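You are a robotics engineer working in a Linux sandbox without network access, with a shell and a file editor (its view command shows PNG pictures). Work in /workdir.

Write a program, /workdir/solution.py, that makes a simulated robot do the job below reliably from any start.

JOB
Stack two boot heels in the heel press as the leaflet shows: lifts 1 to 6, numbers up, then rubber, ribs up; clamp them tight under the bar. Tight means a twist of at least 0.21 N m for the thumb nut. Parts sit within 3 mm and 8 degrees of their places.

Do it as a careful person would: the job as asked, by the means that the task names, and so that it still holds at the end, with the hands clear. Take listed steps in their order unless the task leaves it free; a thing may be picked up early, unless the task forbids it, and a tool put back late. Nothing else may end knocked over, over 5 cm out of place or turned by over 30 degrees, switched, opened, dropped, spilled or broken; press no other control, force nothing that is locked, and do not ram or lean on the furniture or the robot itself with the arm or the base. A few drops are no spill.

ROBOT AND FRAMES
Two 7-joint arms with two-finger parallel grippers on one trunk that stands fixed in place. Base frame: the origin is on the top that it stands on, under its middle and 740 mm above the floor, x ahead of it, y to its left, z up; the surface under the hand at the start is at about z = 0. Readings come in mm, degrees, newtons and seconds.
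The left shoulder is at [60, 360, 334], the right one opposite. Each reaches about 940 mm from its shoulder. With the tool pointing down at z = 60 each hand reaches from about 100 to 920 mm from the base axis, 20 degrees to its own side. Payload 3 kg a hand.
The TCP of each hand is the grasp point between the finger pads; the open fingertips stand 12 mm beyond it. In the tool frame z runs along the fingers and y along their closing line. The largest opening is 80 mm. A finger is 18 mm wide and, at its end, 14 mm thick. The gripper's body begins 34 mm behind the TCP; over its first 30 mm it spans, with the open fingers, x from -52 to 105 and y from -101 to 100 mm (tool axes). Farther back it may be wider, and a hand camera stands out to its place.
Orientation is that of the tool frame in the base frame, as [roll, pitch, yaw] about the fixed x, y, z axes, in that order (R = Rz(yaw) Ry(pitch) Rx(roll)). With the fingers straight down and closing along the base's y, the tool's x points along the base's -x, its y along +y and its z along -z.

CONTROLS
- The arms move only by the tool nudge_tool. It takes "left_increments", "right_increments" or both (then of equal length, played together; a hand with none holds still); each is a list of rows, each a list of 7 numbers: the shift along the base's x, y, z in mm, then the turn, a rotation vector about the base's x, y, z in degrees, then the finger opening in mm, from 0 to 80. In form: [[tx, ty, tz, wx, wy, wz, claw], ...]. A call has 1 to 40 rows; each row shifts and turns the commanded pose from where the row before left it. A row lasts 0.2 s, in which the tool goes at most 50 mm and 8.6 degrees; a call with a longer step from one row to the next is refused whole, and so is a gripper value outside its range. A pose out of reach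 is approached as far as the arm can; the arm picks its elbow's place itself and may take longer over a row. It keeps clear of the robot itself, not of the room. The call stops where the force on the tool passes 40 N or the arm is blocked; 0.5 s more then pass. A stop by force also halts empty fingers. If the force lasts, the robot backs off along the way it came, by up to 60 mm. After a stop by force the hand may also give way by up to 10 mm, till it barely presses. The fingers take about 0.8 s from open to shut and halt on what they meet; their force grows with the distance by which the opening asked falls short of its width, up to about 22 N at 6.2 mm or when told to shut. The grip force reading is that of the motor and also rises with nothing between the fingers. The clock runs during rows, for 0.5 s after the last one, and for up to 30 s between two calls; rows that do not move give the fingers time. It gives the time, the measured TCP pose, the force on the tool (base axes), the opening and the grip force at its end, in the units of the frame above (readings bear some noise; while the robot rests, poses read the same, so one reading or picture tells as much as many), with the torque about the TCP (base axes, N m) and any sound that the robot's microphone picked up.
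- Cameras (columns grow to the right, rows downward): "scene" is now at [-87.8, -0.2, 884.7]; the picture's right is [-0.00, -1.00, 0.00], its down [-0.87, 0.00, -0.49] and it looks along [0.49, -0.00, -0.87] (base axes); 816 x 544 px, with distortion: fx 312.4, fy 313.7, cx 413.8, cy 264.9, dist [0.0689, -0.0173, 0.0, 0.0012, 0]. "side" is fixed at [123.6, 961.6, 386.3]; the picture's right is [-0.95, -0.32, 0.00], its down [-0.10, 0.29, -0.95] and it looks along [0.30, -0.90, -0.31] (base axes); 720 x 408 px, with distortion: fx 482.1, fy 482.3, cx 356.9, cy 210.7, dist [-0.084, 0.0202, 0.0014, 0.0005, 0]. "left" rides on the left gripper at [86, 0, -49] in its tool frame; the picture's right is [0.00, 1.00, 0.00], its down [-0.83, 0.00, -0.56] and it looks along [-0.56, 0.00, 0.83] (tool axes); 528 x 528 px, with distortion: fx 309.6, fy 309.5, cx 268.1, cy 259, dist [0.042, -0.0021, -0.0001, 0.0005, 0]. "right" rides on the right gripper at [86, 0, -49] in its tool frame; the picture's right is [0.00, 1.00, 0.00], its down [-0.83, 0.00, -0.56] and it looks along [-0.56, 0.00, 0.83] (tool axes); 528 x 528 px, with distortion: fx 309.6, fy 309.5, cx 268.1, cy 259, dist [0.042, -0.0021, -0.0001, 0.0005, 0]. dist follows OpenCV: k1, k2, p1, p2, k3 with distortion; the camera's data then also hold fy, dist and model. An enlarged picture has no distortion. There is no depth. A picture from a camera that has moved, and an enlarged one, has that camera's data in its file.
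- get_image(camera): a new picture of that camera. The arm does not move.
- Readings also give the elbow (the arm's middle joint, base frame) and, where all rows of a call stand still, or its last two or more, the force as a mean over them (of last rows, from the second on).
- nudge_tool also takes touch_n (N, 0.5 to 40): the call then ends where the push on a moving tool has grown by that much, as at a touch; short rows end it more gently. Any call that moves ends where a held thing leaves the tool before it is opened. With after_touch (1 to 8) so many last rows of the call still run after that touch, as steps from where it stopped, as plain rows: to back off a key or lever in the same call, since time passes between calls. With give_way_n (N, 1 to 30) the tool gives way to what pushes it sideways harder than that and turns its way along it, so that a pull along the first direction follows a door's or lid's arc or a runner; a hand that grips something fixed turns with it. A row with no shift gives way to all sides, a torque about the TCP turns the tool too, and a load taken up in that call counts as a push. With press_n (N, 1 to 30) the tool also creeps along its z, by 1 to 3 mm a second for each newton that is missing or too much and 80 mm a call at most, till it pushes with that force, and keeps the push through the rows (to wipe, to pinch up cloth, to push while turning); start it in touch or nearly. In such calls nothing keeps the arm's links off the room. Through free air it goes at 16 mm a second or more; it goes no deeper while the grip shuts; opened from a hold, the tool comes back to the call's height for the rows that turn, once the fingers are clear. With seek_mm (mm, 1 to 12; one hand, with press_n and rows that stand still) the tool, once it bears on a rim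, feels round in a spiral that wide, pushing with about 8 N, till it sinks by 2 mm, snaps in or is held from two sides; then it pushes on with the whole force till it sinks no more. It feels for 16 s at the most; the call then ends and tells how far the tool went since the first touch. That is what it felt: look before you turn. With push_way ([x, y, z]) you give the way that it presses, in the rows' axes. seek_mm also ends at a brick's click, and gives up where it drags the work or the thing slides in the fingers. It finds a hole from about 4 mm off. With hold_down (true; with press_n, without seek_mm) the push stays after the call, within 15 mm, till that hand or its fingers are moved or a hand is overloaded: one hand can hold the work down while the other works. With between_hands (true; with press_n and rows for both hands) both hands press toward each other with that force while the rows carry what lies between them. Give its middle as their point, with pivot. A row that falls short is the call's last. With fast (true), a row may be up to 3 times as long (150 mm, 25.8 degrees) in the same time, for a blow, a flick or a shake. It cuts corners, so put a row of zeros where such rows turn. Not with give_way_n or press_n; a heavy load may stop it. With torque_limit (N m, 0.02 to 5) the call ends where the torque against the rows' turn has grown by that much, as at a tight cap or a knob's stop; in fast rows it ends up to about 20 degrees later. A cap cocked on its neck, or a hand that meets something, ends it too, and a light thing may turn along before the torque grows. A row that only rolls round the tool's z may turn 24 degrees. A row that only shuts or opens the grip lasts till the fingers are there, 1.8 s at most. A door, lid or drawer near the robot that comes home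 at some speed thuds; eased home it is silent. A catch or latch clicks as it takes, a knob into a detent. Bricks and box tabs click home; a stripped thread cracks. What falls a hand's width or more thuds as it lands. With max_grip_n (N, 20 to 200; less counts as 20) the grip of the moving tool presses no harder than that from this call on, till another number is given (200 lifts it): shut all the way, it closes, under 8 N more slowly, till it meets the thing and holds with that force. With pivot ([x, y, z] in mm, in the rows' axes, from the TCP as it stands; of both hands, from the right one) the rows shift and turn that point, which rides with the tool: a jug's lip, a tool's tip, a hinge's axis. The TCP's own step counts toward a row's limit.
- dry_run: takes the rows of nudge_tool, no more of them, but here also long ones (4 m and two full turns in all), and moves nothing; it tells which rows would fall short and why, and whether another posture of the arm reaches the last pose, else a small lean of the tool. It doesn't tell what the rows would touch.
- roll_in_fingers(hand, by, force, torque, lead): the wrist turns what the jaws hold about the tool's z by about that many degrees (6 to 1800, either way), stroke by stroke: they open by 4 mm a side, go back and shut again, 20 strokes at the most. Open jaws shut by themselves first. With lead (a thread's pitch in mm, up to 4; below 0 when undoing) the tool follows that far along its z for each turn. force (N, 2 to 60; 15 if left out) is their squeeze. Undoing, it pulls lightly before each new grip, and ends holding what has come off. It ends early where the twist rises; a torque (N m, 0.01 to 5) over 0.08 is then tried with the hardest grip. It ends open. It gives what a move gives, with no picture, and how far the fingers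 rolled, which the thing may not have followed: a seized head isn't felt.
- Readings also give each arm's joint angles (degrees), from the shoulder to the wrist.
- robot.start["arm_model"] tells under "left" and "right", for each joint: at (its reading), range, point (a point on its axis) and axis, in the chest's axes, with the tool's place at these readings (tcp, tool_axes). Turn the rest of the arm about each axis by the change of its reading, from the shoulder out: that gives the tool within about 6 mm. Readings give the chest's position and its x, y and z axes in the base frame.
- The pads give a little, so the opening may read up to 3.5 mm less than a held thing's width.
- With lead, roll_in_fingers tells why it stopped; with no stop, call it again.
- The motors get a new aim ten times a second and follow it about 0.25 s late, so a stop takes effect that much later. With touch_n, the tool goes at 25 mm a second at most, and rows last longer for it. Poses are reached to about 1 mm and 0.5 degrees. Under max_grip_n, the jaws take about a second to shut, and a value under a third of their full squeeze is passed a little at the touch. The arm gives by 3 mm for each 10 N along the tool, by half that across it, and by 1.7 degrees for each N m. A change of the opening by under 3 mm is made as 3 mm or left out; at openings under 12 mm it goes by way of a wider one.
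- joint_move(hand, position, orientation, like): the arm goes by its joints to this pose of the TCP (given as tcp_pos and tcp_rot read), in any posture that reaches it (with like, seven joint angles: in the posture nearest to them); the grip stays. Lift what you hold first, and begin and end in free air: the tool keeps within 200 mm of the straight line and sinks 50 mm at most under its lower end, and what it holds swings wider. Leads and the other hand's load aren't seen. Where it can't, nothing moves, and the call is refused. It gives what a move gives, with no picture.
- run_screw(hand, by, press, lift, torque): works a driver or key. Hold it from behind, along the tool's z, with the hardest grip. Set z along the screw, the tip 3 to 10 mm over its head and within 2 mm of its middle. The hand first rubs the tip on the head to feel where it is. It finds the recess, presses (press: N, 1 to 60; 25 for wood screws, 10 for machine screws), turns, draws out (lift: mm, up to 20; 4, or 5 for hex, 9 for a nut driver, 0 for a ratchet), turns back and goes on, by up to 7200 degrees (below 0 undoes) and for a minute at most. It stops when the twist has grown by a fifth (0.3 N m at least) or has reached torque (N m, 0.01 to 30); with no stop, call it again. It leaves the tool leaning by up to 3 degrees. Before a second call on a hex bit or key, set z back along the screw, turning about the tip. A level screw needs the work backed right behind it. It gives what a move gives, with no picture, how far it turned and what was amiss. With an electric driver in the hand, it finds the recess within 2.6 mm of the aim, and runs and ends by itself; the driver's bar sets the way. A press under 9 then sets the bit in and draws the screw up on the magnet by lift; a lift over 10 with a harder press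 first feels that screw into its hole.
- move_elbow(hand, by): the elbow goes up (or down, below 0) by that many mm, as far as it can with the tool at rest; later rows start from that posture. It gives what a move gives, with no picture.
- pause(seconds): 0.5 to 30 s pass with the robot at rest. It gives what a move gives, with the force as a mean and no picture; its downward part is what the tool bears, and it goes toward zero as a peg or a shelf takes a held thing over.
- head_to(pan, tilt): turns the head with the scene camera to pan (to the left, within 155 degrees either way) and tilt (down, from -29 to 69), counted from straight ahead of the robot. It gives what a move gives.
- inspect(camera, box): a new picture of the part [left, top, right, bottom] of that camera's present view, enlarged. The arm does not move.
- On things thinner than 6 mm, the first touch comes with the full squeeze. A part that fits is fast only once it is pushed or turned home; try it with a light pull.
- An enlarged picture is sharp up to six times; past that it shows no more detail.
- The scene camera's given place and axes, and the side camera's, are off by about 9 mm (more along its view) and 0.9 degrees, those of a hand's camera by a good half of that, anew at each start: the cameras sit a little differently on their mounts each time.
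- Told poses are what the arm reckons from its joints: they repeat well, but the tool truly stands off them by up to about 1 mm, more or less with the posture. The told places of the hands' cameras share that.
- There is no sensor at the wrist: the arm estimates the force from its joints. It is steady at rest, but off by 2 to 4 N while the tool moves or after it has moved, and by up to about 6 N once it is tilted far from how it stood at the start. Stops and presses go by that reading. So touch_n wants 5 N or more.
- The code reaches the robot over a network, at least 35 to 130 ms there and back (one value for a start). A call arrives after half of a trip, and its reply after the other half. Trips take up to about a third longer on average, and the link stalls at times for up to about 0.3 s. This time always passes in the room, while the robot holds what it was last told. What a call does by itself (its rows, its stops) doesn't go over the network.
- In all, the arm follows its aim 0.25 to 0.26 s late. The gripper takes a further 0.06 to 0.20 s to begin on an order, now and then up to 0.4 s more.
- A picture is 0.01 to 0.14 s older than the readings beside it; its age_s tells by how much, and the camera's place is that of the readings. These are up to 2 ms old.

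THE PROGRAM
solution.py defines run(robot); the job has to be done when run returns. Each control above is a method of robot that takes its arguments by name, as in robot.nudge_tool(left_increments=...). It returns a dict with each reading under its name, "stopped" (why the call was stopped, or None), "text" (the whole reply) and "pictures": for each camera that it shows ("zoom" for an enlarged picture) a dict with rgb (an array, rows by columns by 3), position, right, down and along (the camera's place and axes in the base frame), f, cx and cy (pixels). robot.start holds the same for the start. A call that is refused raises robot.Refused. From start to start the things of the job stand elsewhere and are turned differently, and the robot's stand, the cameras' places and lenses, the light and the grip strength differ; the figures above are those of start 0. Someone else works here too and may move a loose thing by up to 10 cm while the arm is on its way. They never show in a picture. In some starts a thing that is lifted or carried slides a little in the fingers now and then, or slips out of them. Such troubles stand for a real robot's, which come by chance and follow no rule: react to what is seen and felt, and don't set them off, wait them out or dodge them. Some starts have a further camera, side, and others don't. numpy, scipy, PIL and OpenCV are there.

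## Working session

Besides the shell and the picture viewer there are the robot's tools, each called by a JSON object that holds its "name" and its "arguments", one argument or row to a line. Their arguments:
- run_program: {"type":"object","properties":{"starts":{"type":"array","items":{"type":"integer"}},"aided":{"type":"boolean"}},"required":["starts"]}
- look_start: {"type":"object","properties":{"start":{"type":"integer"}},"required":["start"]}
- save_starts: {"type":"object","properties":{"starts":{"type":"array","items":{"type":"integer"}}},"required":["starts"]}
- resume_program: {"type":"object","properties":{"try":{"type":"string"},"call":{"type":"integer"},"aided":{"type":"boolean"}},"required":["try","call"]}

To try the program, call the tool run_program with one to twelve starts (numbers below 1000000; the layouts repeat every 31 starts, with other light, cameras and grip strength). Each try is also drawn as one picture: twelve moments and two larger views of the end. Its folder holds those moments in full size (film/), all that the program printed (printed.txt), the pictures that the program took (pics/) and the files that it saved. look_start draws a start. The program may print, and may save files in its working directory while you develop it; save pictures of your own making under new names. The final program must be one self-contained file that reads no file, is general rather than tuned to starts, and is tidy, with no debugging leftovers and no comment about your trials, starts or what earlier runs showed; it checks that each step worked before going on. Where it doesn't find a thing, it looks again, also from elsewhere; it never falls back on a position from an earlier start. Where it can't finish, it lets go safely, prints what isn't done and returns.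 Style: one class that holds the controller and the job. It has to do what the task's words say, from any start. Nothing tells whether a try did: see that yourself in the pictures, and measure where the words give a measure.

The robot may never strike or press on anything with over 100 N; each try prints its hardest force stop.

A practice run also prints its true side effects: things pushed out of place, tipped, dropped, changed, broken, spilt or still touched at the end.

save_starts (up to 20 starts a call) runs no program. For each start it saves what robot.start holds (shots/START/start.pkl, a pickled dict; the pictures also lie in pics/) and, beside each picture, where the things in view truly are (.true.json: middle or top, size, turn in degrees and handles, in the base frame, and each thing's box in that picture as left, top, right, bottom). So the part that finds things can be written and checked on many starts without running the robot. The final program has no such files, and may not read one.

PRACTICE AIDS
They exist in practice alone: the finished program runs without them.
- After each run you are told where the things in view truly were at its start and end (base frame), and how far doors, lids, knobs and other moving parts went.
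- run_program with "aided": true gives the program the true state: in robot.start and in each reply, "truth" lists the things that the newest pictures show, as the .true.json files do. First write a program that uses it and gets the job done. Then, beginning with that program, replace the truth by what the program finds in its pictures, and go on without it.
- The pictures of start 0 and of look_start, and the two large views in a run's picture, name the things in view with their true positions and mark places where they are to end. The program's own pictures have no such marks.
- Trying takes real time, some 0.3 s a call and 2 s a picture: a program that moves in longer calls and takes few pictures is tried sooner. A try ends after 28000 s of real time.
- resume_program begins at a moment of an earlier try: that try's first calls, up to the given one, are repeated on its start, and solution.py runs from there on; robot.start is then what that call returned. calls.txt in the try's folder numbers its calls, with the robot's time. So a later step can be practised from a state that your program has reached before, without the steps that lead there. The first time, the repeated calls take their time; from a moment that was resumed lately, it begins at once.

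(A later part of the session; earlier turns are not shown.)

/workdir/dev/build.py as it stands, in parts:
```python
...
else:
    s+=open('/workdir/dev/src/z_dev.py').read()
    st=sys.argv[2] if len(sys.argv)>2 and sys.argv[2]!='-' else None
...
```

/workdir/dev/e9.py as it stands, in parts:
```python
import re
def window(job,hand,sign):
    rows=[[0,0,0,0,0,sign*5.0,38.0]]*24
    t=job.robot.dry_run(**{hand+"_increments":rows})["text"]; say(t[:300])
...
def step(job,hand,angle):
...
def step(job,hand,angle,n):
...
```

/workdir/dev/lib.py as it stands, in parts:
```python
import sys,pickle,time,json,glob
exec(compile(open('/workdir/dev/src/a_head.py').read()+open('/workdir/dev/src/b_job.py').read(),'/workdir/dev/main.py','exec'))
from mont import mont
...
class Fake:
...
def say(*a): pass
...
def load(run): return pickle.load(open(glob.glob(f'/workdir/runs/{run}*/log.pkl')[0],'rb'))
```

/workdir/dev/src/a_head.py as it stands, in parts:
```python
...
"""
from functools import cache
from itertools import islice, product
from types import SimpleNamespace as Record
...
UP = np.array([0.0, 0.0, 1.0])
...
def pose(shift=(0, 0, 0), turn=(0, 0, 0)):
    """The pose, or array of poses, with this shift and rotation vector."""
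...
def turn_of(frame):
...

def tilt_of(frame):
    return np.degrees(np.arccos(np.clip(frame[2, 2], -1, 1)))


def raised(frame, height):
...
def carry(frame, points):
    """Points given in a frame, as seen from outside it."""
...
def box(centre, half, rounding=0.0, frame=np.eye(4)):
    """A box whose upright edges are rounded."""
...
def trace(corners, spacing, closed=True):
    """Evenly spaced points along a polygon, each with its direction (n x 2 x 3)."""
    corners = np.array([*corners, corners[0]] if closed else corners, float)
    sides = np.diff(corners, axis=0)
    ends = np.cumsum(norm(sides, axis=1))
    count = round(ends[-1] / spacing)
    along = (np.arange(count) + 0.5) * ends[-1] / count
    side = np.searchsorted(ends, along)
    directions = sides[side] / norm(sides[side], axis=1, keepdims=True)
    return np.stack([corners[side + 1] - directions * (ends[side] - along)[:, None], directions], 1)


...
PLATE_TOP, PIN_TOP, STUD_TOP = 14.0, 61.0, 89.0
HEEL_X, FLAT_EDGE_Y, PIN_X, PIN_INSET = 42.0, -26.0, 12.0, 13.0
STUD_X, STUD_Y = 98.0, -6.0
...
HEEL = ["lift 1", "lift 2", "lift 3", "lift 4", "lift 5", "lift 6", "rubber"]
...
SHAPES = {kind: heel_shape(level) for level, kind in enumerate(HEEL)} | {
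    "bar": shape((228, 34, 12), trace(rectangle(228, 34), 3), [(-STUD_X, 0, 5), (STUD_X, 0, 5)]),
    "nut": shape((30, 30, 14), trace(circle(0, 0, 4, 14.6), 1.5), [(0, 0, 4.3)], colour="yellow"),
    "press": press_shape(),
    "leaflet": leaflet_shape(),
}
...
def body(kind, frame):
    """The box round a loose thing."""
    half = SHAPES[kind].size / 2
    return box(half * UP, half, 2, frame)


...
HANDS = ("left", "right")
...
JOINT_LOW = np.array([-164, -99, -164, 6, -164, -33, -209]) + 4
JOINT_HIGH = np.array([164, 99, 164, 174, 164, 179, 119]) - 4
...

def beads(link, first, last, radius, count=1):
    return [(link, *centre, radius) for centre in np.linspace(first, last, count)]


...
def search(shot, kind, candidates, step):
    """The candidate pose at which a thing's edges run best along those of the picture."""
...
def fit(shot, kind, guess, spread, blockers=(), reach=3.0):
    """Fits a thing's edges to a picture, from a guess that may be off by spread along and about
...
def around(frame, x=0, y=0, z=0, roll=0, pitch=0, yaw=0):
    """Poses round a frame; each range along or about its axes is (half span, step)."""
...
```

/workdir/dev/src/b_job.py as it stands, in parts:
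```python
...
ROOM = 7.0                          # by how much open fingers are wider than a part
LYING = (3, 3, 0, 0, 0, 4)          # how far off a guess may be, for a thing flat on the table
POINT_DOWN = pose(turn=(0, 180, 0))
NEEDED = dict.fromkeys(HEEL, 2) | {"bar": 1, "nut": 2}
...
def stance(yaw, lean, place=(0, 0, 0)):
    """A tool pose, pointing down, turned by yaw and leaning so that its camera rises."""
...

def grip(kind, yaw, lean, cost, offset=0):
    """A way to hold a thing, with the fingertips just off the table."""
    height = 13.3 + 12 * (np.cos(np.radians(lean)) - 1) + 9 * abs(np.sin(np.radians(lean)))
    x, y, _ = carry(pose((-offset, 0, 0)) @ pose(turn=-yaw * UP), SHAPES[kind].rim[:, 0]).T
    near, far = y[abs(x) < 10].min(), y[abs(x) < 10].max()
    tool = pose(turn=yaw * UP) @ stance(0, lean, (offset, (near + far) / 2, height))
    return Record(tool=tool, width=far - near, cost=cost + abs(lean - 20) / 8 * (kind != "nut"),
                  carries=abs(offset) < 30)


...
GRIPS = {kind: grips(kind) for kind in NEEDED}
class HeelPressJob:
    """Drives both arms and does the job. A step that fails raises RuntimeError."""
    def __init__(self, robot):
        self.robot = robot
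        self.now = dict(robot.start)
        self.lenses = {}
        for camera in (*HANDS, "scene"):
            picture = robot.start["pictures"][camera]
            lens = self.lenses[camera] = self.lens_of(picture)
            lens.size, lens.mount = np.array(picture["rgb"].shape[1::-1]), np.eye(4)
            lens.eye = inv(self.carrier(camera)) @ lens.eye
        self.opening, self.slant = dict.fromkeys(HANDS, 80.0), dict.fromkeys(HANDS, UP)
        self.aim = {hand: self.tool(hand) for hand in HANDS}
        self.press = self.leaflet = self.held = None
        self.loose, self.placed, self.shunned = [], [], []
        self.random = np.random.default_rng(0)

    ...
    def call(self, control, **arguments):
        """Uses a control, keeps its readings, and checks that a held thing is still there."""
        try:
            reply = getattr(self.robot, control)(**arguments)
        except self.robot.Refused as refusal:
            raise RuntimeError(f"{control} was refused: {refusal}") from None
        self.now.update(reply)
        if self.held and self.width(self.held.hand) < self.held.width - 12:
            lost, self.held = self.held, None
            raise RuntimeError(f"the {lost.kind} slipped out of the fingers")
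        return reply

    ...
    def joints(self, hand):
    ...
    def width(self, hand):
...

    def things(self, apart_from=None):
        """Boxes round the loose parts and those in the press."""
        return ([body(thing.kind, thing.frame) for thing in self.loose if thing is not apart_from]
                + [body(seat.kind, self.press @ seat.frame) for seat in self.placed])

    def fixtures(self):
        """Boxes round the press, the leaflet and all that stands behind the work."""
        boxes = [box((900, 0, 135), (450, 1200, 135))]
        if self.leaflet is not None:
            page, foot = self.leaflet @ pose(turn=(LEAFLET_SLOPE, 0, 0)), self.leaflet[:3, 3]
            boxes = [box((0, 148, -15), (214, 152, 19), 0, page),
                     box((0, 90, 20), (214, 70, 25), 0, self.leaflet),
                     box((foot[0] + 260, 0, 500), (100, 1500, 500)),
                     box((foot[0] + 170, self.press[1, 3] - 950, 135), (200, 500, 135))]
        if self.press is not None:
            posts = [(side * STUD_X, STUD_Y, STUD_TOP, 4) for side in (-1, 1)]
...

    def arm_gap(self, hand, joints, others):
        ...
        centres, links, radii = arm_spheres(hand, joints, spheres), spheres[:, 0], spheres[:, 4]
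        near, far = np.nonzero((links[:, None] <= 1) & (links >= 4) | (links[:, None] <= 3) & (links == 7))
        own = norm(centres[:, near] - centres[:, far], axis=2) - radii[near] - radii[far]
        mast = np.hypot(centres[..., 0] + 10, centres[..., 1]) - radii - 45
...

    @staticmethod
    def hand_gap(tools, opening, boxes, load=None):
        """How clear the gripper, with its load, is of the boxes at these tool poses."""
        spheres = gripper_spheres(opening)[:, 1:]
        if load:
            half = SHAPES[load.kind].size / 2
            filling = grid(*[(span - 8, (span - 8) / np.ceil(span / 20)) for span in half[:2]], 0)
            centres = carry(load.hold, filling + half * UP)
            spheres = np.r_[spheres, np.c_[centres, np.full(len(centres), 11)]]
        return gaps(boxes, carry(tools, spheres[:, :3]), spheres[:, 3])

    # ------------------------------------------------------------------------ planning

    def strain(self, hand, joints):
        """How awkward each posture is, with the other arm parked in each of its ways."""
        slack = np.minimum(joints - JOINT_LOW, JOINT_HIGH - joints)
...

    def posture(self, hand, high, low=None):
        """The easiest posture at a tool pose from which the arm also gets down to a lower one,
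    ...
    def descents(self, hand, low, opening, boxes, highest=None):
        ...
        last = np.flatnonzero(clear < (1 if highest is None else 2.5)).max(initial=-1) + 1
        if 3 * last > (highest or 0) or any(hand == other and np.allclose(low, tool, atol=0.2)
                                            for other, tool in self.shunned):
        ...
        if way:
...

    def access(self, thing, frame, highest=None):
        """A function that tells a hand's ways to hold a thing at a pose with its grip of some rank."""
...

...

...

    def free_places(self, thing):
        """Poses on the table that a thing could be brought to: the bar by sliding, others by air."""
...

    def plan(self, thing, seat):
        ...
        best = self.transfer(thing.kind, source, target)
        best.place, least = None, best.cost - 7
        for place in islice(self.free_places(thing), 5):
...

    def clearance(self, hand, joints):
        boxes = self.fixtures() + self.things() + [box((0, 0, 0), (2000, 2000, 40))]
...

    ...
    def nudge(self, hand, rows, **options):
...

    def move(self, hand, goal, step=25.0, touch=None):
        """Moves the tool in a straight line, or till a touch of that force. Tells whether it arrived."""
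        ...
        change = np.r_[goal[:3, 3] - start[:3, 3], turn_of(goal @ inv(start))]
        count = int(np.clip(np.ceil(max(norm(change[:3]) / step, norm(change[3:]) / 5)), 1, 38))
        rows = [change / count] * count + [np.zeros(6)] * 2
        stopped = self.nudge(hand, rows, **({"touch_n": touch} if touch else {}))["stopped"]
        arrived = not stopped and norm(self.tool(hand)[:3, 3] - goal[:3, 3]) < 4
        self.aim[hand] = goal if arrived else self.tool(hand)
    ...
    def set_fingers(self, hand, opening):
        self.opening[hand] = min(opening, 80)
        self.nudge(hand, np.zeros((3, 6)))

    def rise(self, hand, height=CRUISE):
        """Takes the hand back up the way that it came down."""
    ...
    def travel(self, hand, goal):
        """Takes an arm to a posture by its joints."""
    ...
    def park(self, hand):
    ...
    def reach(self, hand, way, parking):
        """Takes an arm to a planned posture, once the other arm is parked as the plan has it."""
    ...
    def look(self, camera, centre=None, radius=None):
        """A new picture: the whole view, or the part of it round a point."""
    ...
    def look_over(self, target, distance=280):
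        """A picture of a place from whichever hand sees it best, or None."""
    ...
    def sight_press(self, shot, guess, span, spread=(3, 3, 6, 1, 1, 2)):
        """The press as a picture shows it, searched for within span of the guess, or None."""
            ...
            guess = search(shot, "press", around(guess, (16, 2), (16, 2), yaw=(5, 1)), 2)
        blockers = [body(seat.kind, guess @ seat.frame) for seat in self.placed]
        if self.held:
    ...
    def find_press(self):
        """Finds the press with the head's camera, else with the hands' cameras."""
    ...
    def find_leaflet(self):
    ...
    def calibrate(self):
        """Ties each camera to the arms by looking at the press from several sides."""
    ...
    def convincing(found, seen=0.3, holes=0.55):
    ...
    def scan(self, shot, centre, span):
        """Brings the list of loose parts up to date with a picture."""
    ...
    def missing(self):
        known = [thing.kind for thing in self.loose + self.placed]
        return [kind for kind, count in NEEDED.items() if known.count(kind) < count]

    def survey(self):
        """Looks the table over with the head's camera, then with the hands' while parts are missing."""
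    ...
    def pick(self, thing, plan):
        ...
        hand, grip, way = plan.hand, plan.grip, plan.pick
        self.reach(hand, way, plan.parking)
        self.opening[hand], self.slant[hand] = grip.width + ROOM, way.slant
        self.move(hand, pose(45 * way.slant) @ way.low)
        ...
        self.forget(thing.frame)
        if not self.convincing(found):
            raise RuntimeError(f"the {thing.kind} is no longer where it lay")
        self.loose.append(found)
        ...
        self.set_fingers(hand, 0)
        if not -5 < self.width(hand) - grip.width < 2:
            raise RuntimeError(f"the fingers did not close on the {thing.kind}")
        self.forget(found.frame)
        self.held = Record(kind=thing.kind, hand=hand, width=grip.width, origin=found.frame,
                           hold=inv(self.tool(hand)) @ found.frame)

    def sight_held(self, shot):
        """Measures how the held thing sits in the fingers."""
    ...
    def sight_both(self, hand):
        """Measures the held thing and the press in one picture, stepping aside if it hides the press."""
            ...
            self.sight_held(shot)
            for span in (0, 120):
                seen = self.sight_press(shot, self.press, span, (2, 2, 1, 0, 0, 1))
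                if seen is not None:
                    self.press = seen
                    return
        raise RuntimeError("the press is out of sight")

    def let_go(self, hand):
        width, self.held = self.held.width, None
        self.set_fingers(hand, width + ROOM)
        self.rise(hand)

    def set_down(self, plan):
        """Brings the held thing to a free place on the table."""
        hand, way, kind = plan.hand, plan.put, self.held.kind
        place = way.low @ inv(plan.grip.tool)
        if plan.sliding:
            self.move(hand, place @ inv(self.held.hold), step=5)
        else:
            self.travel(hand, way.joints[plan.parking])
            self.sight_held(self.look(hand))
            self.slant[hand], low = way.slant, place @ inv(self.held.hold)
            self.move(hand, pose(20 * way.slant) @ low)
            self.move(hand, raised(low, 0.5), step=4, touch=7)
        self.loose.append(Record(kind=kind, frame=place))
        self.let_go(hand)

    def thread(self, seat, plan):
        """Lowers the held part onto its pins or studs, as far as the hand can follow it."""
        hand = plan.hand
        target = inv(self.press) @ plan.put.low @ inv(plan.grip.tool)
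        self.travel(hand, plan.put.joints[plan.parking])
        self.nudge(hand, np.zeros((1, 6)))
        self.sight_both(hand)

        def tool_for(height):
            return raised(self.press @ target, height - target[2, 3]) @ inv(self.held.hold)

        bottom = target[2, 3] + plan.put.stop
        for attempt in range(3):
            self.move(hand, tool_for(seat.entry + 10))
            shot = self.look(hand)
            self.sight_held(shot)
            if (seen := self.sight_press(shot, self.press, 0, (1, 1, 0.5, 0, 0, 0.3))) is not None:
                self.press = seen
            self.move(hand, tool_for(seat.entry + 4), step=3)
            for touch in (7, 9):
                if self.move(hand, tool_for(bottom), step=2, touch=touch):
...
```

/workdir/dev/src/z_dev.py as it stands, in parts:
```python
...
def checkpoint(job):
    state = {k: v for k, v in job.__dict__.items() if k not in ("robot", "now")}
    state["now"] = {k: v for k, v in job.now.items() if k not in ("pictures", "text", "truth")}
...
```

```bash
cd /workdir/dev; cp -r src src_bak1; python3 - <<'EOF'
import re
p='src/a_head.py'; s=open(p).read()
s=s.replace('from functools import cache\n','import re\nfrom functools import cache\n')
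s=s.replace('''def tilt_of(frame):
    return np.degrees(np.arccos(np.clip(frame[2, 2], -1, 1)))
''','''def near(first, second, distance, angle):
    """Whether two poses are no more than this distance and angle apart."""
    between = inv(first) @ second
    return norm(between[:3, 3]) <= distance and norm(turn_of(between)) <= angle
''')
s=s.replace('''    return box(half * UP, half, 2, frame)''','''    return box(half * UP, half, half[0] if kind == "nut" else 2, frame)''')
open(p,'w').write(s)

p='src/b_job.py'; s=open(p).read()
def rep(a,b,cnt=1):
    global s
    assert s.count(a)>=1,a
    s=s.replace(a,b)
def between(a,b,new):
    global s
    i=s.index(a); j=s.index(b,i) if b else len(s)
    s=s[:i]+new+s[j:]

rep('''LYING = (3''','''PITCH, TIGHT = 1.25, 0.21           # of the studs' thread; the twist in N m that counts as tight
LYING = (3''')
between('def grip(kind','GRIPS = ','''def grip(kind, yaw, lean, cost, offset=0, skew=0):
    """A way to hold a thing, with the fingertips just off the table. Only a sure grip serves to put
    it in the press: in a skewed one a heel turns, and one near its end can only slide the bar."""
    height = 13.3 + 12 * (np.cos(np.radians(lean)) - 1) + 9 * abs(np.sin(np.radians(lean)))
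    x, y, _ = carry(pose(turn=-(yaw + skew) * UP), SHAPES[kind].rim[:, 0]).T
    offset += 0.3 * abs(skew) * np.sign(x[abs(y).argmax()])
    between = y[abs(x - offset) < 10]
    tool = pose(turn=(yaw + skew) * UP) @ stance(0, lean, (offset, (between.min() + between.max()) / 2, height))
    return Record(tool=tool, width=np.ptp(between), cost=cost, sure=abs(offset) < 50 and not skew)


def grips(kind):
    """Ways to hold a thing, the handiest first."""
    if kind == "nut":
        ways = [grip(kind, 0, lean, lean / 10) for lean in (0, 15, 30)]
    elif kind == "bar":
        ways = [grip(kind, 0, lean, abs(lean - 20) / 8 + abs(offset + 4) / 6 * (offset < 50), offset)
                for lean, offset in product((10, 20, 30, 42), (-16, -4, 10, 22, 34, 46, 80, 103))]
    else:
        ways = [grip(kind, yaw, lean, abs(lean - 20) / 8 + 2 * (yaw != 90) + abs(skew) / 2.8, skew=skew)
                for yaw, lean, skew in product((90, 0, 180, -90), (-25, -10, 0, 10, 20, 30, 40, 50),
                                               (0, -12, 12, -25, 25))]
    return sorted(ways, key=lambda way: way.cost)


def seats():
    """Each part's place in the press, in the leaflet's order."""
    def seat(kind, side, place, entry, slack=2.5):
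        """entry: the top of what it goes onto. slack, proud: how far above its place it may
        stop, and does stand. tried: whether a part has been let go there."""
        return Record(kind=kind, side=side, frame=pose(place), entry=entry, slack=slack, proud=0.0,
                      tried=False)

    height, sides = PLATE_TOP, (1, -1)
    for kind in HEEL:
        size = SHAPES[kind].size
        for side in sides:
            yield seat(kind, side, (side * HEEL_X, FLAT_EDGE_Y + size[1] / 2, height), PIN_TOP)
        height += size[2]
    yield seat("bar", 0, (0, STUD_Y, height), STUD_TOP)
    for side in sides:
        yield seat("nut", side, (side * STUD_X, STUD_Y, height + SHAPES["bar"].size[2]), STUD_TOP, 10)


''')
rep('''        self.press = self.leaflet = self.held = None
        self.loose, self.placed, self.shunned = [], [], []
''','''        self.press = self.leaflet = self.held = self.trying = None
        self.seats, self.loose, self.placed, self.shunned = list(seats()), [], [], []
''')
rep("self.width(self.held.hand) < self.held.width - 12","self.width(self.held.hand) < 0.6 * self.held.width")
between('    def things(self','    def fixtures','''    def place_of(self, seat):
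        return raised(self.press @ seat.frame, seat.proud)

    def things(self, apart_from=None):
        """Boxes round the loose parts and those in the press."""
        return ([body(thing.kind, thing.frame) for thing in self.loose if thing is not apart_from]
                + [body(seat.kind, self.place_of(seat)) for seat in self.placed if seat is not apart_from])

''')
rep('''        near, far = np.nonzero(''','''        inner, outer = np.nonzero(''')
rep("own = norm(centres[:, near] - centres[:, far], axis=2) - radii[near] - radii[far]","own = norm(centres[:, inner] - centres[:, outer], axis=2) - radii[inner] - radii[outer]")
between('        if 3 * last > (highest','    def access','''        way = 3 * last <= (highest or 0) and self.posture(hand, tools[-1], tools[last])
        if not way:
            return []
        way.hand, way.low, way.stop, way.slant = hand, low, heights[last], slant
        failures = sum(other.hand == hand and near(other.low, low, 12, 12) for other in self.shunned)
        way.costs += max(0, 6 - clear[last:].min()) / 3 + way.stop / 8 + 5 * failures
        return [way]

''')
between('    @staticmethod\n    def transfer','    def free_places','''    @staticmethod
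    def transfer(kind, source, target, relay=False):
        """The best hand, grip and postures to take a thing from one pose to another."""
        best, sliding = Record(cost=np.inf), relay and kind == "bar"
        for (rank, grip), hand in product(enumerate(GRIPS[kind]), HANDS):
            if grip.cost < best.cost and (relay or grip.sure):
                for pick in source(hand, rank):
                    for put in target(hand, rank):
                        costs = grip.cost + pick.costs + put.costs
                        if costs.min() < best.cost and (not sliding or near(pick.low, put.low, np.inf, 1)):
                            best = Record(hand=hand, grip=grip, pick=pick, put=put, cost=costs.min(),
                                          parking=costs.argmin(), relay=relay)
        return best

''')
between('        best.place, least = None','    def clearance','''        least = best.cost - 7
        for place in islice(self.free_places(thing), 5):
            if least < 3:
                break
            halfway = self.access(thing, place)
            first = self.transfer(thing.kind, source, halfway, relay=True)
            if (cost := first.cost + self.transfer(thing.kind, halfway, target).cost) < least:
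                best, least = first, cost - 2
        if best.cost == np.inf:
            raise RuntimeError(f"neither hand can bring the {thing.kind} to the press")
        return best

    def plan_strokes(self, seat):
        """The hand, grip and posture that give long, easy strokes clockwise on a nut."""
        ways, best = self.access(seat, self.press @ seat.frame, 0), Record(cost=np.inf)
        for (rank, grip), hand in product(enumerate(GRIPS["nut"]), HANDS):
            for first in ways(hand, rank):
                costs = first.costs
                for sweep in range(20, 121, 20):
                    turned = first.low @ inv(grip.tool) @ pose(turn=-sweep * UP) @ grip.tool
                    there = [way.costs for way in ways(hand, rank) if near(way.low, turned, 1, 1)]
                    costs = np.maximum(costs, there[0] if there else np.inf)
                    if (cost := grip.cost + costs.min() + 240 / sweep) < best.cost:
                        best = Record(grip=grip, way=first, sweep=sweep, cost=cost, parking=costs.argmin())
        if best.cost == np.inf:
            raise RuntimeError("neither hand has room to turn the nut")
        return best

''')
rep("norm(change[3:]) / 5)), 1, 38))","norm(change[3:]) / 7.5)), 1, 38))")
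rep("arrived = not stopped and norm(self.tool(hand)[:3, 3] - goal[:3, 3]) < 4","arrived = not stopped and near(self.tool(hand), goal, 4, 3)")
rep('''        blockers = [body(seat.kind, guess @ seat.frame) for seat in self.placed]''','''        blockers = [body(seat.kind, raised(guess @ seat.frame, seat.proud)) for seat in self.placed]''')
rep('''[body(seat.kind, self.press @ seat.frame) for seat in self.placed]
        ring''','''[body(seat.kind, self.place_of(seat)) for seat in self.placed]
        ring''')
rep('''        self.reach(hand, way, plan.parking)
        self.opening[hand], self.slant[hand] = grip''','''        self.trying = way
        self.reach(hand, way, plan.parking)
        self.opening[hand], self.slant[hand] = grip''')
rep('''        if not self.convincing(found):
            raise RuntimeError(f"the {thing.kind} is no longer''','''        if not self.convincing(found):
            raise RuntimeError(f"the {thing.kind} is no longer''')
rep("if not -5 < self.width(hand) - grip.width < 2:","if not (0.88 if grip.sure else 0.75) * grip.width < self.width(hand) < grip.width + 2:")
rep('''width=grip.width, origin=found.frame,
                           hold=inv(self.tool(hand)) @ found.frame)''','''width=grip.width, plan=plan,
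                           hold=inv(self.tool(hand)) @ found.frame)''')
between('    def let_go',None,'''    def let_go(self, hand):
        width, self.held = self.held.width if self.held else self.width(hand), None
        self.set_fingers(hand, width + ROOM)
        self.rise(hand)

    def slide(self, plan):
        """Slides the held thing over the table to a free place."""
        held, self.held = self.held, None
        place = plan.put.low @ inv(plan.grip.tool)
        self.move(plan.hand, place @ inv(held.hold), step=5)
        self.loose.append(Record(kind=held.kind, frame=place))
        self.let_go(plan.hand)

    def set_down(self, way):
        """Carries the held thing to a place on the table, and looks how it lies there."""
        hand, kind, plan = way.hand, self.held.kind, self.held.plan
        self.travel(hand, way.joints[plan.parking])
        self.slant[hand] = way.slant
        self.move(hand, pose(30 * way.slant) @ way.low)
        self.move(hand, raised(way.low, 0.5), step=4, touch=7)
        self.held = None
        self.set_fingers(hand, plan.grip.width + ROOM)
        self.rise(hand)
        place = (way.low @ inv(plan.grip.tool))[:3, 3]
        self.scan(self.look(hand), place, 70)

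    def thread(self, seat, plan):
        """Lowers the held part onto its pins or studs, as far as the hand can follow it."""
        hand, way = plan.hand, plan.put
        target = inv(self.press) @ way.low @ inv(plan.grip.tool)
        bottom = target[2, 3] + way.stop

        def tool_for(height):
            tool = raised(self.press @ target, height - target[2, 3]) @ inv(self.held.hold)
            if not near(tool, raised(way.low, height - target[2, 3]), 12, 12):
                raise RuntimeError(f"the {seat.kind} or the press has shifted")
            return tool

        self.trying = way
        self.travel(hand, way.joints[plan.parking])
        self.nudge(hand, np.zeros((1, 6)))
        self.sight_both(hand)
        for _ in range(3):
            self.move(hand, tool_for(seat.entry + 10))
            shot = self.look(hand)
            self.sight_held(shot)
            self.update_press(shot, (1, 1, 0.5, 0, 0, 0.3))
            self.move(hand, tool_for(seat.entry + 4), step=3)
            for touch in (7, 9):
                self.move(hand, tool_for(bottom), step=2, touch=touch)
                expected = self.tool(hand) @ self.held.hold
                if not bottom + seat.slack < expected[2, 3] < seat.entry - 5:
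                    break
            found = fit(self.look(hand), seat.kind, expected, np.full(6, 0.5), reach=1)
            say("thread", (inv(self.press @ target) @ expected)[:3, 3], found.match, way.stop) #DEV
            if expected[2, 3] <= bottom + seat.slack and self.convincing(found, holes=0):
                seat.tried, seat.proud = True, (expected[2, 3] - bottom) * (seat.kind == "nut")
                return
        raise RuntimeError(f"the {seat.kind} does not go on")

    def update_press(self, shot, spread=(2, 2, 1, 0, 0, 1), span=0):
        """Takes the press's pose from a picture. Tells whether that shows it."""
        seen = self.sight_press(shot, self.press, span, spread)
        if seen is not None:
            self.press = seen
        return seen is not None

    def confirm(self, seat, shot):
        """Counts a seat as filled if a picture shows its part in place."""
        self.placed.append(seat)
        self.update_press(shot)
        found = fit(shot, seat.kind, self.place_of(seat), (1, 1, 2, 2, 2, 2 * (seat.kind != "nut")), reach=2)
        off = inv(self.place_of(seat)) @ found.frame
        say("seated", seat.kind, off[:3, 3], turn_of(off), found.match, found.holes) #DEV
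        if self.convincing(found, holes=0) and norm(off[:2, 3]) < 3 and near(off, np.eye(4), 5.5, 6):
            return True
        self.placed.pop()
        return False

    def fill(self, seat):
        """Fetches the part for a seat and puts it there, or at least where it is easier to take.
        Tells whether it is in its seat."""
        middle = self.place_of(seat)[:3, 3]
        if seat.tried and (shot := self.look_over(middle, 220)) and self.confirm(seat, shot):
            return True
        if seat.kind in self.missing():
            self.survey()
        things = [thing for thing in self.loose if thing.kind == seat.kind]
        if not things or seat.tried and seat.kind in self.missing():
            raise RuntimeError(f"the {seat.kind} is not to be seen")
        thing = max(things, key=lambda thing: seat.side * (inv(self.press) @ thing.frame)[0, 3])
        plan = self.plan(thing, seat)
        say("plan", seat.kind, seat.side, thing.frame[:2, 3], plan.hand, plan.cost, plan.parking, plan.put.low[:2, 3] if plan.relay else "direct", turn_of(plan.grip.tool @ inv(POINT_DOWN)).round(), plan.grip.tool[:2, 3]) #DEV
        self.pick(thing, plan)
        if not plan.relay:
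            self.thread(seat, plan)
            self.let_go(plan.hand)
            return self.confirm(seat, self.look(plan.hand, self.press[:3, 3] + middle * UP, 140))
        if seat.kind == "bar":
            self.slide(plan)
        else:
            self.set_down(plan.put)
        return False

    # ------------------------------------------------------------------------ the nuts

    def sight_nut(self, hand, seat):
        """Follows the press, which may creep under the strokes, by a look at the nut in hand."""
        place = self.place_of(seat)
        shot = self.look(hand, place[:3, 3], 55)
        found = fit(shot, "nut", search(shot, "nut", around(place, (8, 1), (8, 1)), 1), (2, 2, 1, 0, 0, 0))
        if not self.convincing(found, holes=0):
            raise RuntimeError("the nut is not on its stud")
        say("nut", (inv(place) @ found.frame)[:3, 3], seat.proud) #DEV
        self.press = pose((found.frame - place)[:3, 3] * (1, 1, 0)) @ self.press

    def room_to_turn(self, hand, drop, sweep):
        """How far the hand, once lower by drop, can turn clockwise without the arm changing posture."""
        wrist = self.joints(hand)[6]
        sweep = int(min(sweep, JOINT_HIGH[6] - wrist if hand == "right" else wrist - JOINT_LOW[6]))
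        opening = self.opening[hand]
        rows = [[0, 0, -drop, 0, 0, 0, opening]] + [[0, 0, 0, 0, 0, -5, opening]] * (sweep // 5)
        short = re.search(r"fall short: row (\\d+)", self.call("dry_run", **{f"{hand}_increments": rows})["text"])
        return 5 * (int(short[1]) - 3) if short else sweep

    def strokes(self, seat):
        """Turns a nut down stroke by stroke, and yields the twist felt at the end of each."""
        plan = self.plan_strokes(seat)
        hand, opening, self.trying = plan.way.hand, plan.grip.width + ROOM, plan.way
        self.reach(hand, plan.way, plan.parking)
        self.set_fingers(hand, opening)
        self.update_press(self.look(hand))
        start = raised(plan.way.low, 2)
        sweep = self.room_to_turn(hand, float(self.aim[hand][2, 3] - start[2, 3]), plan.sweep)
        say("strokes", seat.side, hand, plan.cost, plan.sweep, sweep, turn_of(plan.grip.tool @ inv(POINT_DOWN)).round()) #DEV
        if sweep < 15:
            raise RuntimeError("the arm has no room to turn the nut")
        seated = False
        for stroke in count():
            if stroke % 4 == 0:
                self.sight_nut(hand, seat)
                miss = (self.place_of(seat) - start)[:3, 3] * (1, 1, 0)
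                if stroke == 0 or norm(miss) > 2:
                    start = pose(miss) @ start
            if stroke == 0:
                self.move(hand, raised(start, 25))
                if not self.move(hand, start, step=4, touch=7):
                    raise RuntimeError("a finger met something beside the nut")
            else:
                self.move(hand, start)
            angle = min(sweep, 45) * self.random.uniform(0.5, 1) if seated else sweep
            self.set_fingers(hand, 0)
            if self.width(hand) < plan.grip.width - 4:
                raise RuntimeError("the fingers did not close on the nut")
            self.move(hand, pose(start[:3, 3], -angle * UP) @ pose(-start[:3, 3]) @ start, settle=0)
            gripping = self.now[f"{hand}_wrist_torque"][2]
            self.set_fingers(hand, opening)
            twist = gripping - self.now[f"{hand}_wrist_torque"][2]
            seat.proud = max(0.0, seat.proud - angle / 360 * PITCH)
            seated = seated or seat.proud < 0.9
            say("twist", seat.side, round(angle), twist, seat.proud) #DEV
            yield twist

    def run_down(self, seat):
        """Turns a nut down to just over the bar: alone it would only tip that."""
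        strokes = self.strokes(seat)
        while seat.proud > 0.3:
            next(strokes)
        return True

    def tighten(self, seat):
        """Turns a nut till several strokes have felt more than the twist that counts as tight."""
        twists = []
        for twist in islice(self.strokes(seat), 60):
            twists.append(twist)
            if sum(twist > TIGHT + 0.02 for twist in twists) == 3:
                break
        if max(twists) < TIGHT:
            raise RuntimeError("the nut does not come tight")
        return True

    # ------------------------------------------------------------------------ the whole job

    def prepare(self):
        """Gets the arms out of the way and finds everything."""
        for hand in HANDS:
            self.move(hand, raised(self.tool(hand), max(0, 390 - self.tool(hand)[2, 3])))
        for hand in HANDS:
            self.park(hand)
        self.find_press()
        self.find_leaflet()
        self.calibrate()
        self.find_leaflet()
        self.survey()
        return True

    def recover(self):
        """Frees the hands after a mishap; a held part goes back to where it lay."""
        self.shunned += [self.trying] if self.trying else []
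        self.trying = None
        for hand in HANDS:
            self.aim[hand] = self.tool(hand)
            if self.opening[hand] == 0 and not self.held:
                self.let_go(hand)
            self.rise(hand)
        if self.held:
            self.set_down(self.held.plan.pick)

    def persist(self, step, *arguments):
        """Repeats a step until it tells that it is done."""
        trouble = None
        for _ in range(10):
            try:
                if trouble:
                    self.recover()
                trouble = None
                if step(*arguments):
                    return
            except RuntimeError as error:
                trouble = error
                print(f"Trying again: {trouble}.")
                say("TROUBLE", trouble) #DEV
        raise RuntimeError(trouble or "a part does not stay in its place")

    def withdraw(self):
        """Leaves both hands empty and clear of the work."""
        self.recover()
        for hand in HANDS:
            self.park(hand)
        return True

    def run(self):
        nuts = self.seats[-2:]
        try:
            if self.leaflet is not None: self.prepare = lambda: True #DEV
            self.persist(self.prepare)
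            for seat in self.seats:
                if any(seat is other for other in self.placed): continue #DEV
                checkpoint(self) #DEV
                self.persist(self.fill, seat)
            checkpoint(self) #DEV
            for seat in nuts:
                self.persist(self.run_down, seat)
            for seat in (nuts[1], nuts[0]) * 2:
                self.persist(self.tighten, seat)
            print("Both heels are stacked and clamped.")
        except RuntimeError as trouble:
            undone = [seat.kind for seat in self.seats[len(self.placed):]]
            print(f"Giving up: {trouble}. Not done: {', '.join(undone + ['tightening'])}.")
        try:
            self.persist(self.withdraw)
        except RuntimeError as trouble:
            print(f"The hands could not be withdrawn: {trouble}.")


def run(robot):
    HeelPressJob(robot).run()
''')
rep('''            for span in (0, 120):
                seen = self.sight_press(shot, self.press, span, (2, 2, 1, 0, 0, 1))
                if seen is not None:
                    self.press = seen
                    return
''','''            if self.update_press(shot) or self.update_press(shot, span=120):
                return
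''')
rep("def move(self, hand, goal, step=25.0, touch=None):","def move(self, hand, goal, step=25.0, touch=None, settle=2):")
rep("[np.zeros(6)] * 2\n","[np.zeros(6)] * settle\n")
rep('''        count = int(np.clip''','''        parts = int(np.clip''')
rep("rows = [change / count] * count","rows = [change / parts] * parts")
rep('''kind for kind, count in NEEDED.items() if known.count(kind) < count''','''kind for kind, number in NEEDED.items() if known.count(kind) < number''')
rep('''        self.nudge(hand, np.zeros((3, 6)))''','''        self.nudge(hand, np.zeros((2, 6)))''')
open(p,'w').write(s)
p='src/a_head.py'; s=open(p).read()
s=s.replace("from itertools import islice, product","from itertools import count, islice, product").replace("    count = round(ends[-1] / spacing)\n    along = (np.arange(count) + 0.5) * ends[-1] / count","    number = round(ends[-1] / spacing)\n    along = (np.arange(number) + 0.5) * ends[-1] / number").replace("def beads(link, first, last, radius, count=1):\n    return [(link, *centre, radius) for centre in np.linspace(first, last, count)]","def beads(link, first, last, radius, number=1):\n    return [(link, *centre, radius) for centre in np.linspace(first, last, number)]")
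open(p,'w').write(s)
p='src/z_dev.py'; s=open(p).read()
s=s.replace('if k not in ("robot", "now")}','if k not in ("robot", "now", "prepare")}')
open(p,'w').write(s)
EOF
python3 - <<'EOF'
import pickle,sys
sys.path.insert(0,'/workdir/dev')
from lib import *
c,st=pickle.load(open('/workdir/runs/017_start0/state_15.pkl','rb'))
st['seats']=list(seats()); st['placed']=st['seats'][:15]; st['trying']=None
pickle.dump((c,st),open('/workdir/dev/s17.pkl','wb')); print(c,st['shunned'],[t.kind for t in st['loose']])
print(np.array(Fake(0).start['arm_model']['left']['joints'][6]['range']) if 'joints' in Fake(0).start['arm_model']['left'] else Fake(0).start['arm_model']['left'])
EOF
```

```text
370 [] ['nut', 'nut']
{'at': [-17.73, -19.48, -0.42, 145.44, -0.17, 54.04, -18.03], 'range': [[-164.0, 164.0], [-99.0, 99.0], [-164.0, 164.0], [6.0, 174.0], [-164.0, 164.0], [-33.0, 179.0], [-209.0, 119.0]], 'point': [[60.0, 360.0, 0.0], [60.0, 360.0, 0.0], [-40.4, 327.9, 298.0], [33.5, 352.2, 325.5], [375.1, 463.6, 166.7], [375.1, 463.6, 166.7], [458.8, 490.8, 59.7]], 'axis': [[0.0, 0.0, -1.0], [-0.3045, 0.9525, 0.0], [0.3176, 0.1015, -0.9428], [-0.311, 0.9504, -0.0024], [-0.7697, -0.2504, 0.5873], [-0.3094, 0.9509, -0.0001], [0.0, 0.0001, 1.0]], 'slides': [False, False, False, False, False, False, False], 'tcp': [458.8, 490.8, -40.3], 'tool_axes': [[-1.0, 0.0002, 0.0], [0.0002, 1.0, -0.0001], [0.0, -0.0001, -1.0]]}
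```

```bash
cd /workdir/dev; cat > ed.py <<'EOF'
class Ed:
    def __init__(s,p): s.p='/workdir/dev/src/'+p; s.s=open(s.p).read()
    def rep(s,a,b,n=1):
        assert s.s.count(a)>=1,('missing',a)
        assert n==0 or s.s.count(a)==n,('count',s.s.count(a),a)
        s.s=s.s.replace(a,b)
    def between(s,a,b,new):
        i=s.s.index(a); j=s.s.index(b,i) if b else len(s.s)
        s.s=s.s[:i]+new+s.s[j:]
    def save(s): compile(s.s,s.p,'exec'); open(s.p,'w').write(s.s)
EOF
python3 - <<'EOF'
from ed import Ed
e=Ed('b_job.py')
e.rep('''PITCH, TIGHT = 1.25, 0.21           # of the studs' thread; the twist in N m that counts as tight
''','''PITCH, NUT_RUN = 1.25, 7.0          # of the studs' thread; from its start down to the bar
TIGHT = 0.21                        # N m
''')
e.rep("tried=False)","tried=False, twists=[])")
e.rep('''stop, and does stand. tried: whether a part has been let go there."""''','''stop, and does stand. tried: whether a part has been let go there. twists: felt on it."""''')
e.rep("return raised(self.press @ seat.frame, seat.proud)","return raised(self.press @ seat.frame, max(0, seat.proud))")
e.rep("blockers = [body(seat.kind, raised(guess @ seat.frame, seat.proud)) for seat in self.placed]","blockers = [body(seat.kind, guess @ inv(self.press) @ self.place_of(seat)) for seat in self.placed]")
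e.rep('''                seat.tried, seat.proud = True, (expected[2, 3] - bottom) * (seat.kind == "nut")
''','''                seat.tried = True
                if seat.kind == "nut":
                    seat.proud = min(NUT_RUN, expected[2, 3] - bottom + 2)
''')
e.between('    def strokes(self','    # ------------------------------------------------------------------------ the whole job','''    def stroke(self, hand, angle, width):
        """Grips the nut, turns it clockwise and opens again. Gives the twist that it took."""
        start = self.aim[hand]
        self.set_fingers(hand, 0)
        if self.width(hand) < width - 4:
            raise RuntimeError("the fingers did not close on the nut")
        self.move(hand, pose(start[:3, 3], -angle * UP) @ pose(-start[:3, 3]) @ start, settle=0)
        loaded = self.now[f"{hand}_wrist_torque"][2]
        self.set_fingers(hand, width + ROOM)
        return loaded - self.now[f"{hand}_wrist_torque"][2]

    @staticmethod
    def tight_strokes(seat):
        return sum(twist > TIGHT + 0.02 for twist in seat.twists)

    def screw(self, seat, height):
        """Turns a nut down to a height over the bar, counted by turns, or till it has twice felt tight."""
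        plan = self.plan_strokes(seat)
        hand, width, self.trying = plan.way.hand, plan.grip.width, plan.way
        self.reach(hand, plan.way, plan.parking)
        self.set_fingers(hand, width + ROOM)
        self.update_press(self.look(hand))
        start = raised(plan.way.low, 2)
        sweep = self.room_to_turn(hand, float(self.aim[hand][2, 3] - start[2, 3]), plan.sweep)
        say("strokes", seat.side, hand, plan.cost, plan.sweep, sweep, turn_of(plan.grip.tool @ inv(POINT_DOWN)).round()) #DEV
        if sweep < 15:
            raise RuntimeError("the arm has no room to turn the nut")
        start = pose(self.nut_offset(hand, seat, start)) @ start
        self.move(hand, raised(start, 25))
        if not self.move(hand, start, step=4, touch=7):
            raise RuntimeError("a finger met something beside the nut")
        enough = self.tight_strokes(seat) + 2
        while seat.proud > height and self.tight_strokes(seat) < enough:
            if len(seat.twists) % 4 == 0 and norm(offset := self.nut_offset(hand, seat, start)) > 2:
                start = pose(offset) @ start
            self.move(hand, start)
            angle = sweep if seat.proud > 0.9 else min(sweep, 45) * self.random.uniform(0.55, 1)
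            seat.twists.append(self.stroke(hand, angle, width))
            seat.proud -= angle / 360 * PITCH
            say("twist", seat.side, round(angle), seat.twists[-1], seat.proud) #DEV
        self.rise(hand)
        return True

    def clamp(self):
        """Screws the nuts down by turns, as one alone would tip the bar, till both are tight."""
        nuts = self.seats[-2:]
        for _ in range(8):
            for seat in nuts:
                self.persist(self.screw, seat, min(0.5, seat.proud - 0.8))
            if min(map(self.tight_strokes, nuts)) >= 4:
                return
        if min(max(seat.twists) for seat in nuts) < TIGHT:
            raise RuntimeError("a nut does not come tight")

''')
e.rep('''    def sight_nut(self, hand, seat):
        """Follows the press, which may creep under the strokes, by a look at the nut in hand."""''','''    def nut_offset(self, hand, seat, tool):
        """How far beside a tool pose the nut is seen to stand: the press may creep under the strokes."""''')
e.rep('''        self.press = pose((found.frame - place)[:3, 3] * (1, 1, 0)) @ self.press
''','''        self.press = pose((found.frame - place)[:3, 3] * (1, 1, 0)) @ self.press
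        return (found.frame - tool)[:3, 3] * (1, 1, 0)
''')
e.rep('''            for seat in nuts:
                self.persist(self.run_down, seat)
            for seat in (nuts[1], nuts[0]) * 2:
                self.persist(self.tighten, seat)
''','''            self.clamp()
''')
e.rep('''        nuts = self.seats[-2:]
        try:''','''        try:''')
e.save()
e=Ed('a_head.py'); e.rep("import count, islice","import islice"); e.save()
EOF
python3 - <<'EOF'
import pickle,sys
sys.path.insert(0,'/workdir/dev')
from lib import *
c,st=pickle.load(open('/workdir/runs/017_start0/state_15.pkl','rb'))
st['seats']=list(seats()); st['placed']=st['seats'][:15]; st['trying']=None
pickle.dump((c,st),open('/workdir/dev/s17.pkl','wb'))
EOF
python3 build.py dev s17.pkl
```

```text
resume at call 370
```

{"name": "resume_program", "arguments": {
  "try": "017_start0",
  "call": 370
}}

```text
start 0: the program ran to its end; ended at 1425 s after 482 calls; force stops 0; side effects: none; picture: runs/025_start0/film.png
truly, at the start (base frame, mm): heel press middle [232.0, 97.0, 44.0], turned -98.0 degrees; heel lift middle [211.0, 397.0, 4.0], turned -77.0 degrees; heel lift middle [426.0, -219.0, 4.0], turned -65.0 degrees; heel lift middle [197.0, -75.0, 4.0], turned -110.0 degrees; heel lift middle [335.0, 277.0, 4.0], turned -100.0 degrees; heel lift middle [238.0, -172.0, 4.0], turned -104.0 degrees; heel lift middle [428.0, 360.0, 4.0], turned -75.0 degrees; heel lift middle [315.0, -86.0, 4.0], turned -101.0 degrees; heel lift middle [223.0, 281.0, 4.0], turned -90.0 degrees; heel lift middle [461.0, -7.0, 4.0], turned -114.0 degrees; heel lift middle [318.0, 409.0, 4.0], turned -97.0 degrees; heel lift middle [465.0, 262.0, 4.0], turned -106.0 degrees; heel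 lift middle [413.0, -136.0, 4.0], turned -79.0 degrees; rubber top piece middle [444.0, 185.0, 3.0], turned -88.0 degrees; rubber top piece middle [314.0, -169.0, 3.0], turned -101.0 degrees; clamp bar middle [356.0, 109.0, 6.0], turned -78.0 degrees
truly, at the end (base frame, mm): heel press middle [230.0, 97.0, 44.0], turned -98.0 degrees; heel lift middle [240.0, 138.0, 17.0], turned -98.0 degrees; heel lift middle [229.0, 55.0, 17.0], turned -98.0 degrees; heel lift middle [228.0, 55.0, 24.0], turned -97.0 degrees; heel lift middle [239.0, 138.0, 24.0], turned -98.0 degrees; heel lift middle [226.0, 56.0, 31.0], turned -97.0 degrees; heel lift middle [237.0, 139.0, 31.0], turned -98.0 degrees; heel lift middle [225.0, 56.0, 38.0], turned -97.0 degrees; heel lift middle [236.0, 139.0, 38.0], turned -98.0 degrees; heel lift middle [223.0, 56.0, 45.0], turned -97.0 degrees; heel lift middle [234.0, 139.0, 45.0], turned -98.0 degrees; heel lift middle [233.0, 139.0, 52.0], turned -98.0 degrees; heel lift middle [222.0, 56.0, 52.0], turned -98.0 degrees; rubber top piece middle [231.0, 139.0, 58.0], turned -98.0 degrees; rubber top piece middle [220.0, 56.0, 58.0], turned -98.0 degrees; clamp bar middle [224.0, 98.0, 67.0], turned 82.0 degrees
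Both heels are stacked and clamped.
placed 17
calls 852 pictures 53 real 1844
```

```bash
cd /workdir/runs/025_start0; grep -E "plan |TROUBLE|REFUSED|seated|thread |strokes| nut \[" notes.txt | cut -c1-110; grep twist notes.txt | awk '{printf "%s:%s:%s ", $3,$4,$5}'
```

```text
[370] plan nut 1 [436.64 121.14] right 1.10 0 direct [0. 0. 0.] [0. 0.]
[385] thread [-0.15  0.19  6.31] 0.85 0.00
[388] seated nut [ 0.02  0.36 -0.76] [ 0.15 -0.33  0.  ] 0.98 1.00
[388] plan nut -1 [497.92 147.38] right 0.00 0 direct [0. 0. 0.] [0. 0.]
[405] thread [0.26 0.4  5.91] 0.82 0.00
[408] seated nut [-0.54  0.16 -1.25] [ 0.35  0.13 -0.  ] 0.97 1.00
[412] strokes 1 right 3.02 120 120 [0. 0. 0.]
[413] nut [-0.97 -1.16 -1.  ] 7.00
[416] nut [-0.33  0.42 -0.9 ] 7.00
[433] nut [ 1.7  -1.1  -0.82] 5.33
[450] nut [ 0.07  0.33 -0.93] 3.67
[467] nut [-0.34 -0.06 -0.95] 2.00
[484] nut [-0.34  0.69 -1.08] 0.65
[497] strokes -1 right 2.00 120 120 [0. 0. 0.]
[498] nut [ 0.2   0.16 -0.19] 7.00
[501] nut [ 0.41 -0.08 -0.36] 7.00
[518] nut [-0.03 -0.4  -0.3 ] 5.33
[535] nut [ 0.14 -0.17 -0.18] 3.67
[552] nut [-0.15 -0.34 -0.1 ] 2.00
[569] nut [-0.29  0.52 -0.23] 0.60
[578] strokes 1 right 3.11 120 120 [0. 0. 0.]
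[579] nut [ 0.41 -0.79 -0.5 ] 0.38
[590] nut [-0.02 -0.93 -0.32] 0.17
[607] nut [ 0.1  -0.5  -0.89] -0.39
[616] strokes -1 right 2.00 120 120 [0. 0. 0.]
[617] nut [ 0.14  0.14 -0.23] 0.48
[632] nut [-0.01 -0.04 -0.25] 0.10
[653] strokes 1 right 3.13 120 120 [0. 0. 0.]
[654] nut [ 0.62 -0.69 -0.71] -0.52
[669] nut [ 0.21 -1.14 -0.83] -0.89
[690] strokes -1 right 2.00 120 120 [0. 0. 0.]
[691] nut [ 0.04  0.21 -0.41] -0.41
[694] nut [ 0.73 -0.09 -0.51] -0.41
[711] strokes 1 right 3.24 120 120 [0. 0. 0.]
[712] nut [ 0.05 -1.71 -0.33] -1.40
[715] nut [ 0.36  0.36 -0.5 ] -1.40
[732] nut [ 0.38 -0.46 -0.65] -1.85
[749] strokes -1 right 2.00 120 120 [0. 0. 0.]
[750] nut [-0.1   0.24 -0.23] -0.70
[757] nut [ 0.51 -0.06 -0.32] -0.85
[774] nut [-0.17  0.09 -0.35] -1.31
[787] strokes 1 right 3.29 120 120 [0. 0. 0.]
[788] nut [ 0.94 -0.7  -0.59] -2.23
[795] nut [-0.24 -1.04 -1.05] -2.37
[812] nut [ 0.73 -0.55 -0.87] -2.81
[829] strokes -1 right 2.00 120 120 [0. 0. 0.]
[830] nut [-0.28  2.77 -0.67] -1.54
[841] nut [ 0.33 -1.13 -0.92] -1.76
1:120:0.03 1:120:-0.02 1:120:0.03 1:120:-0.03 1:120:-0.03 1:120:-0.10 1:120:-0.10 1:120:0.03 1:120:-0.05 1:120:-0.01 1:120:0.08 1:120:-0.04 1:120:0.05 1:120:-0.09 1:120:0.03 1:28:-0.03 1:37:0.01 1:43:0.03 -1:120:0.03 -1:120:-0.01 -1:120:-0.04 -1:120:0.04 -1:120:-0.12 -1:120:0.08 -1:120:-0.22 -1:120:0.00 -1:120:0.03 -1:120:0.02 -1:120:0.01 -1:120:-0.01 -1:120:-0.08 -1:120:0.06 -1:120:-0.08 -1:43:-0.02 -1:35:-0.08 1:30:0.00 1:31:-0.02 1:41:0.02 1:42:-0.05 1:35:-0.01 1:42:0.06 1:37:-0.08 -1:33:0.05 -1:32:0.03 -1:44:0.02 -1:35:-0.02 -1:45:0.03 -1:37:-0.02 -1:31:0.07 1:45:0.12 1:32:0.14 1:31:0.28 1:34:-0.04 1:37:-0.04 1:32:0.07 1:43:0.29 -1:28:0.26 -1:30:0.18 -1:25:0.28 1:32:-0.01 1:32:0.03 1:35:-0.01 1:31:0.03 1:44:0.28 1:30:0.08 1:35:-0.01 -1:43:0.14 -1:39:0.15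 -1:38:0.18 -1:27:-0.14 -1:29:-0.11 -1:38:0.19 -1:27:-0.11 1:41:0.20 1:27:0.12 1:32:0.01 1:40:0.33 1:30:-0.04 1:31:0.03 1:26:0.08 1:27:0.09 -1:27:0.25 -1:38:0.10 -1:29:0.18 -1:29:0.28 
```

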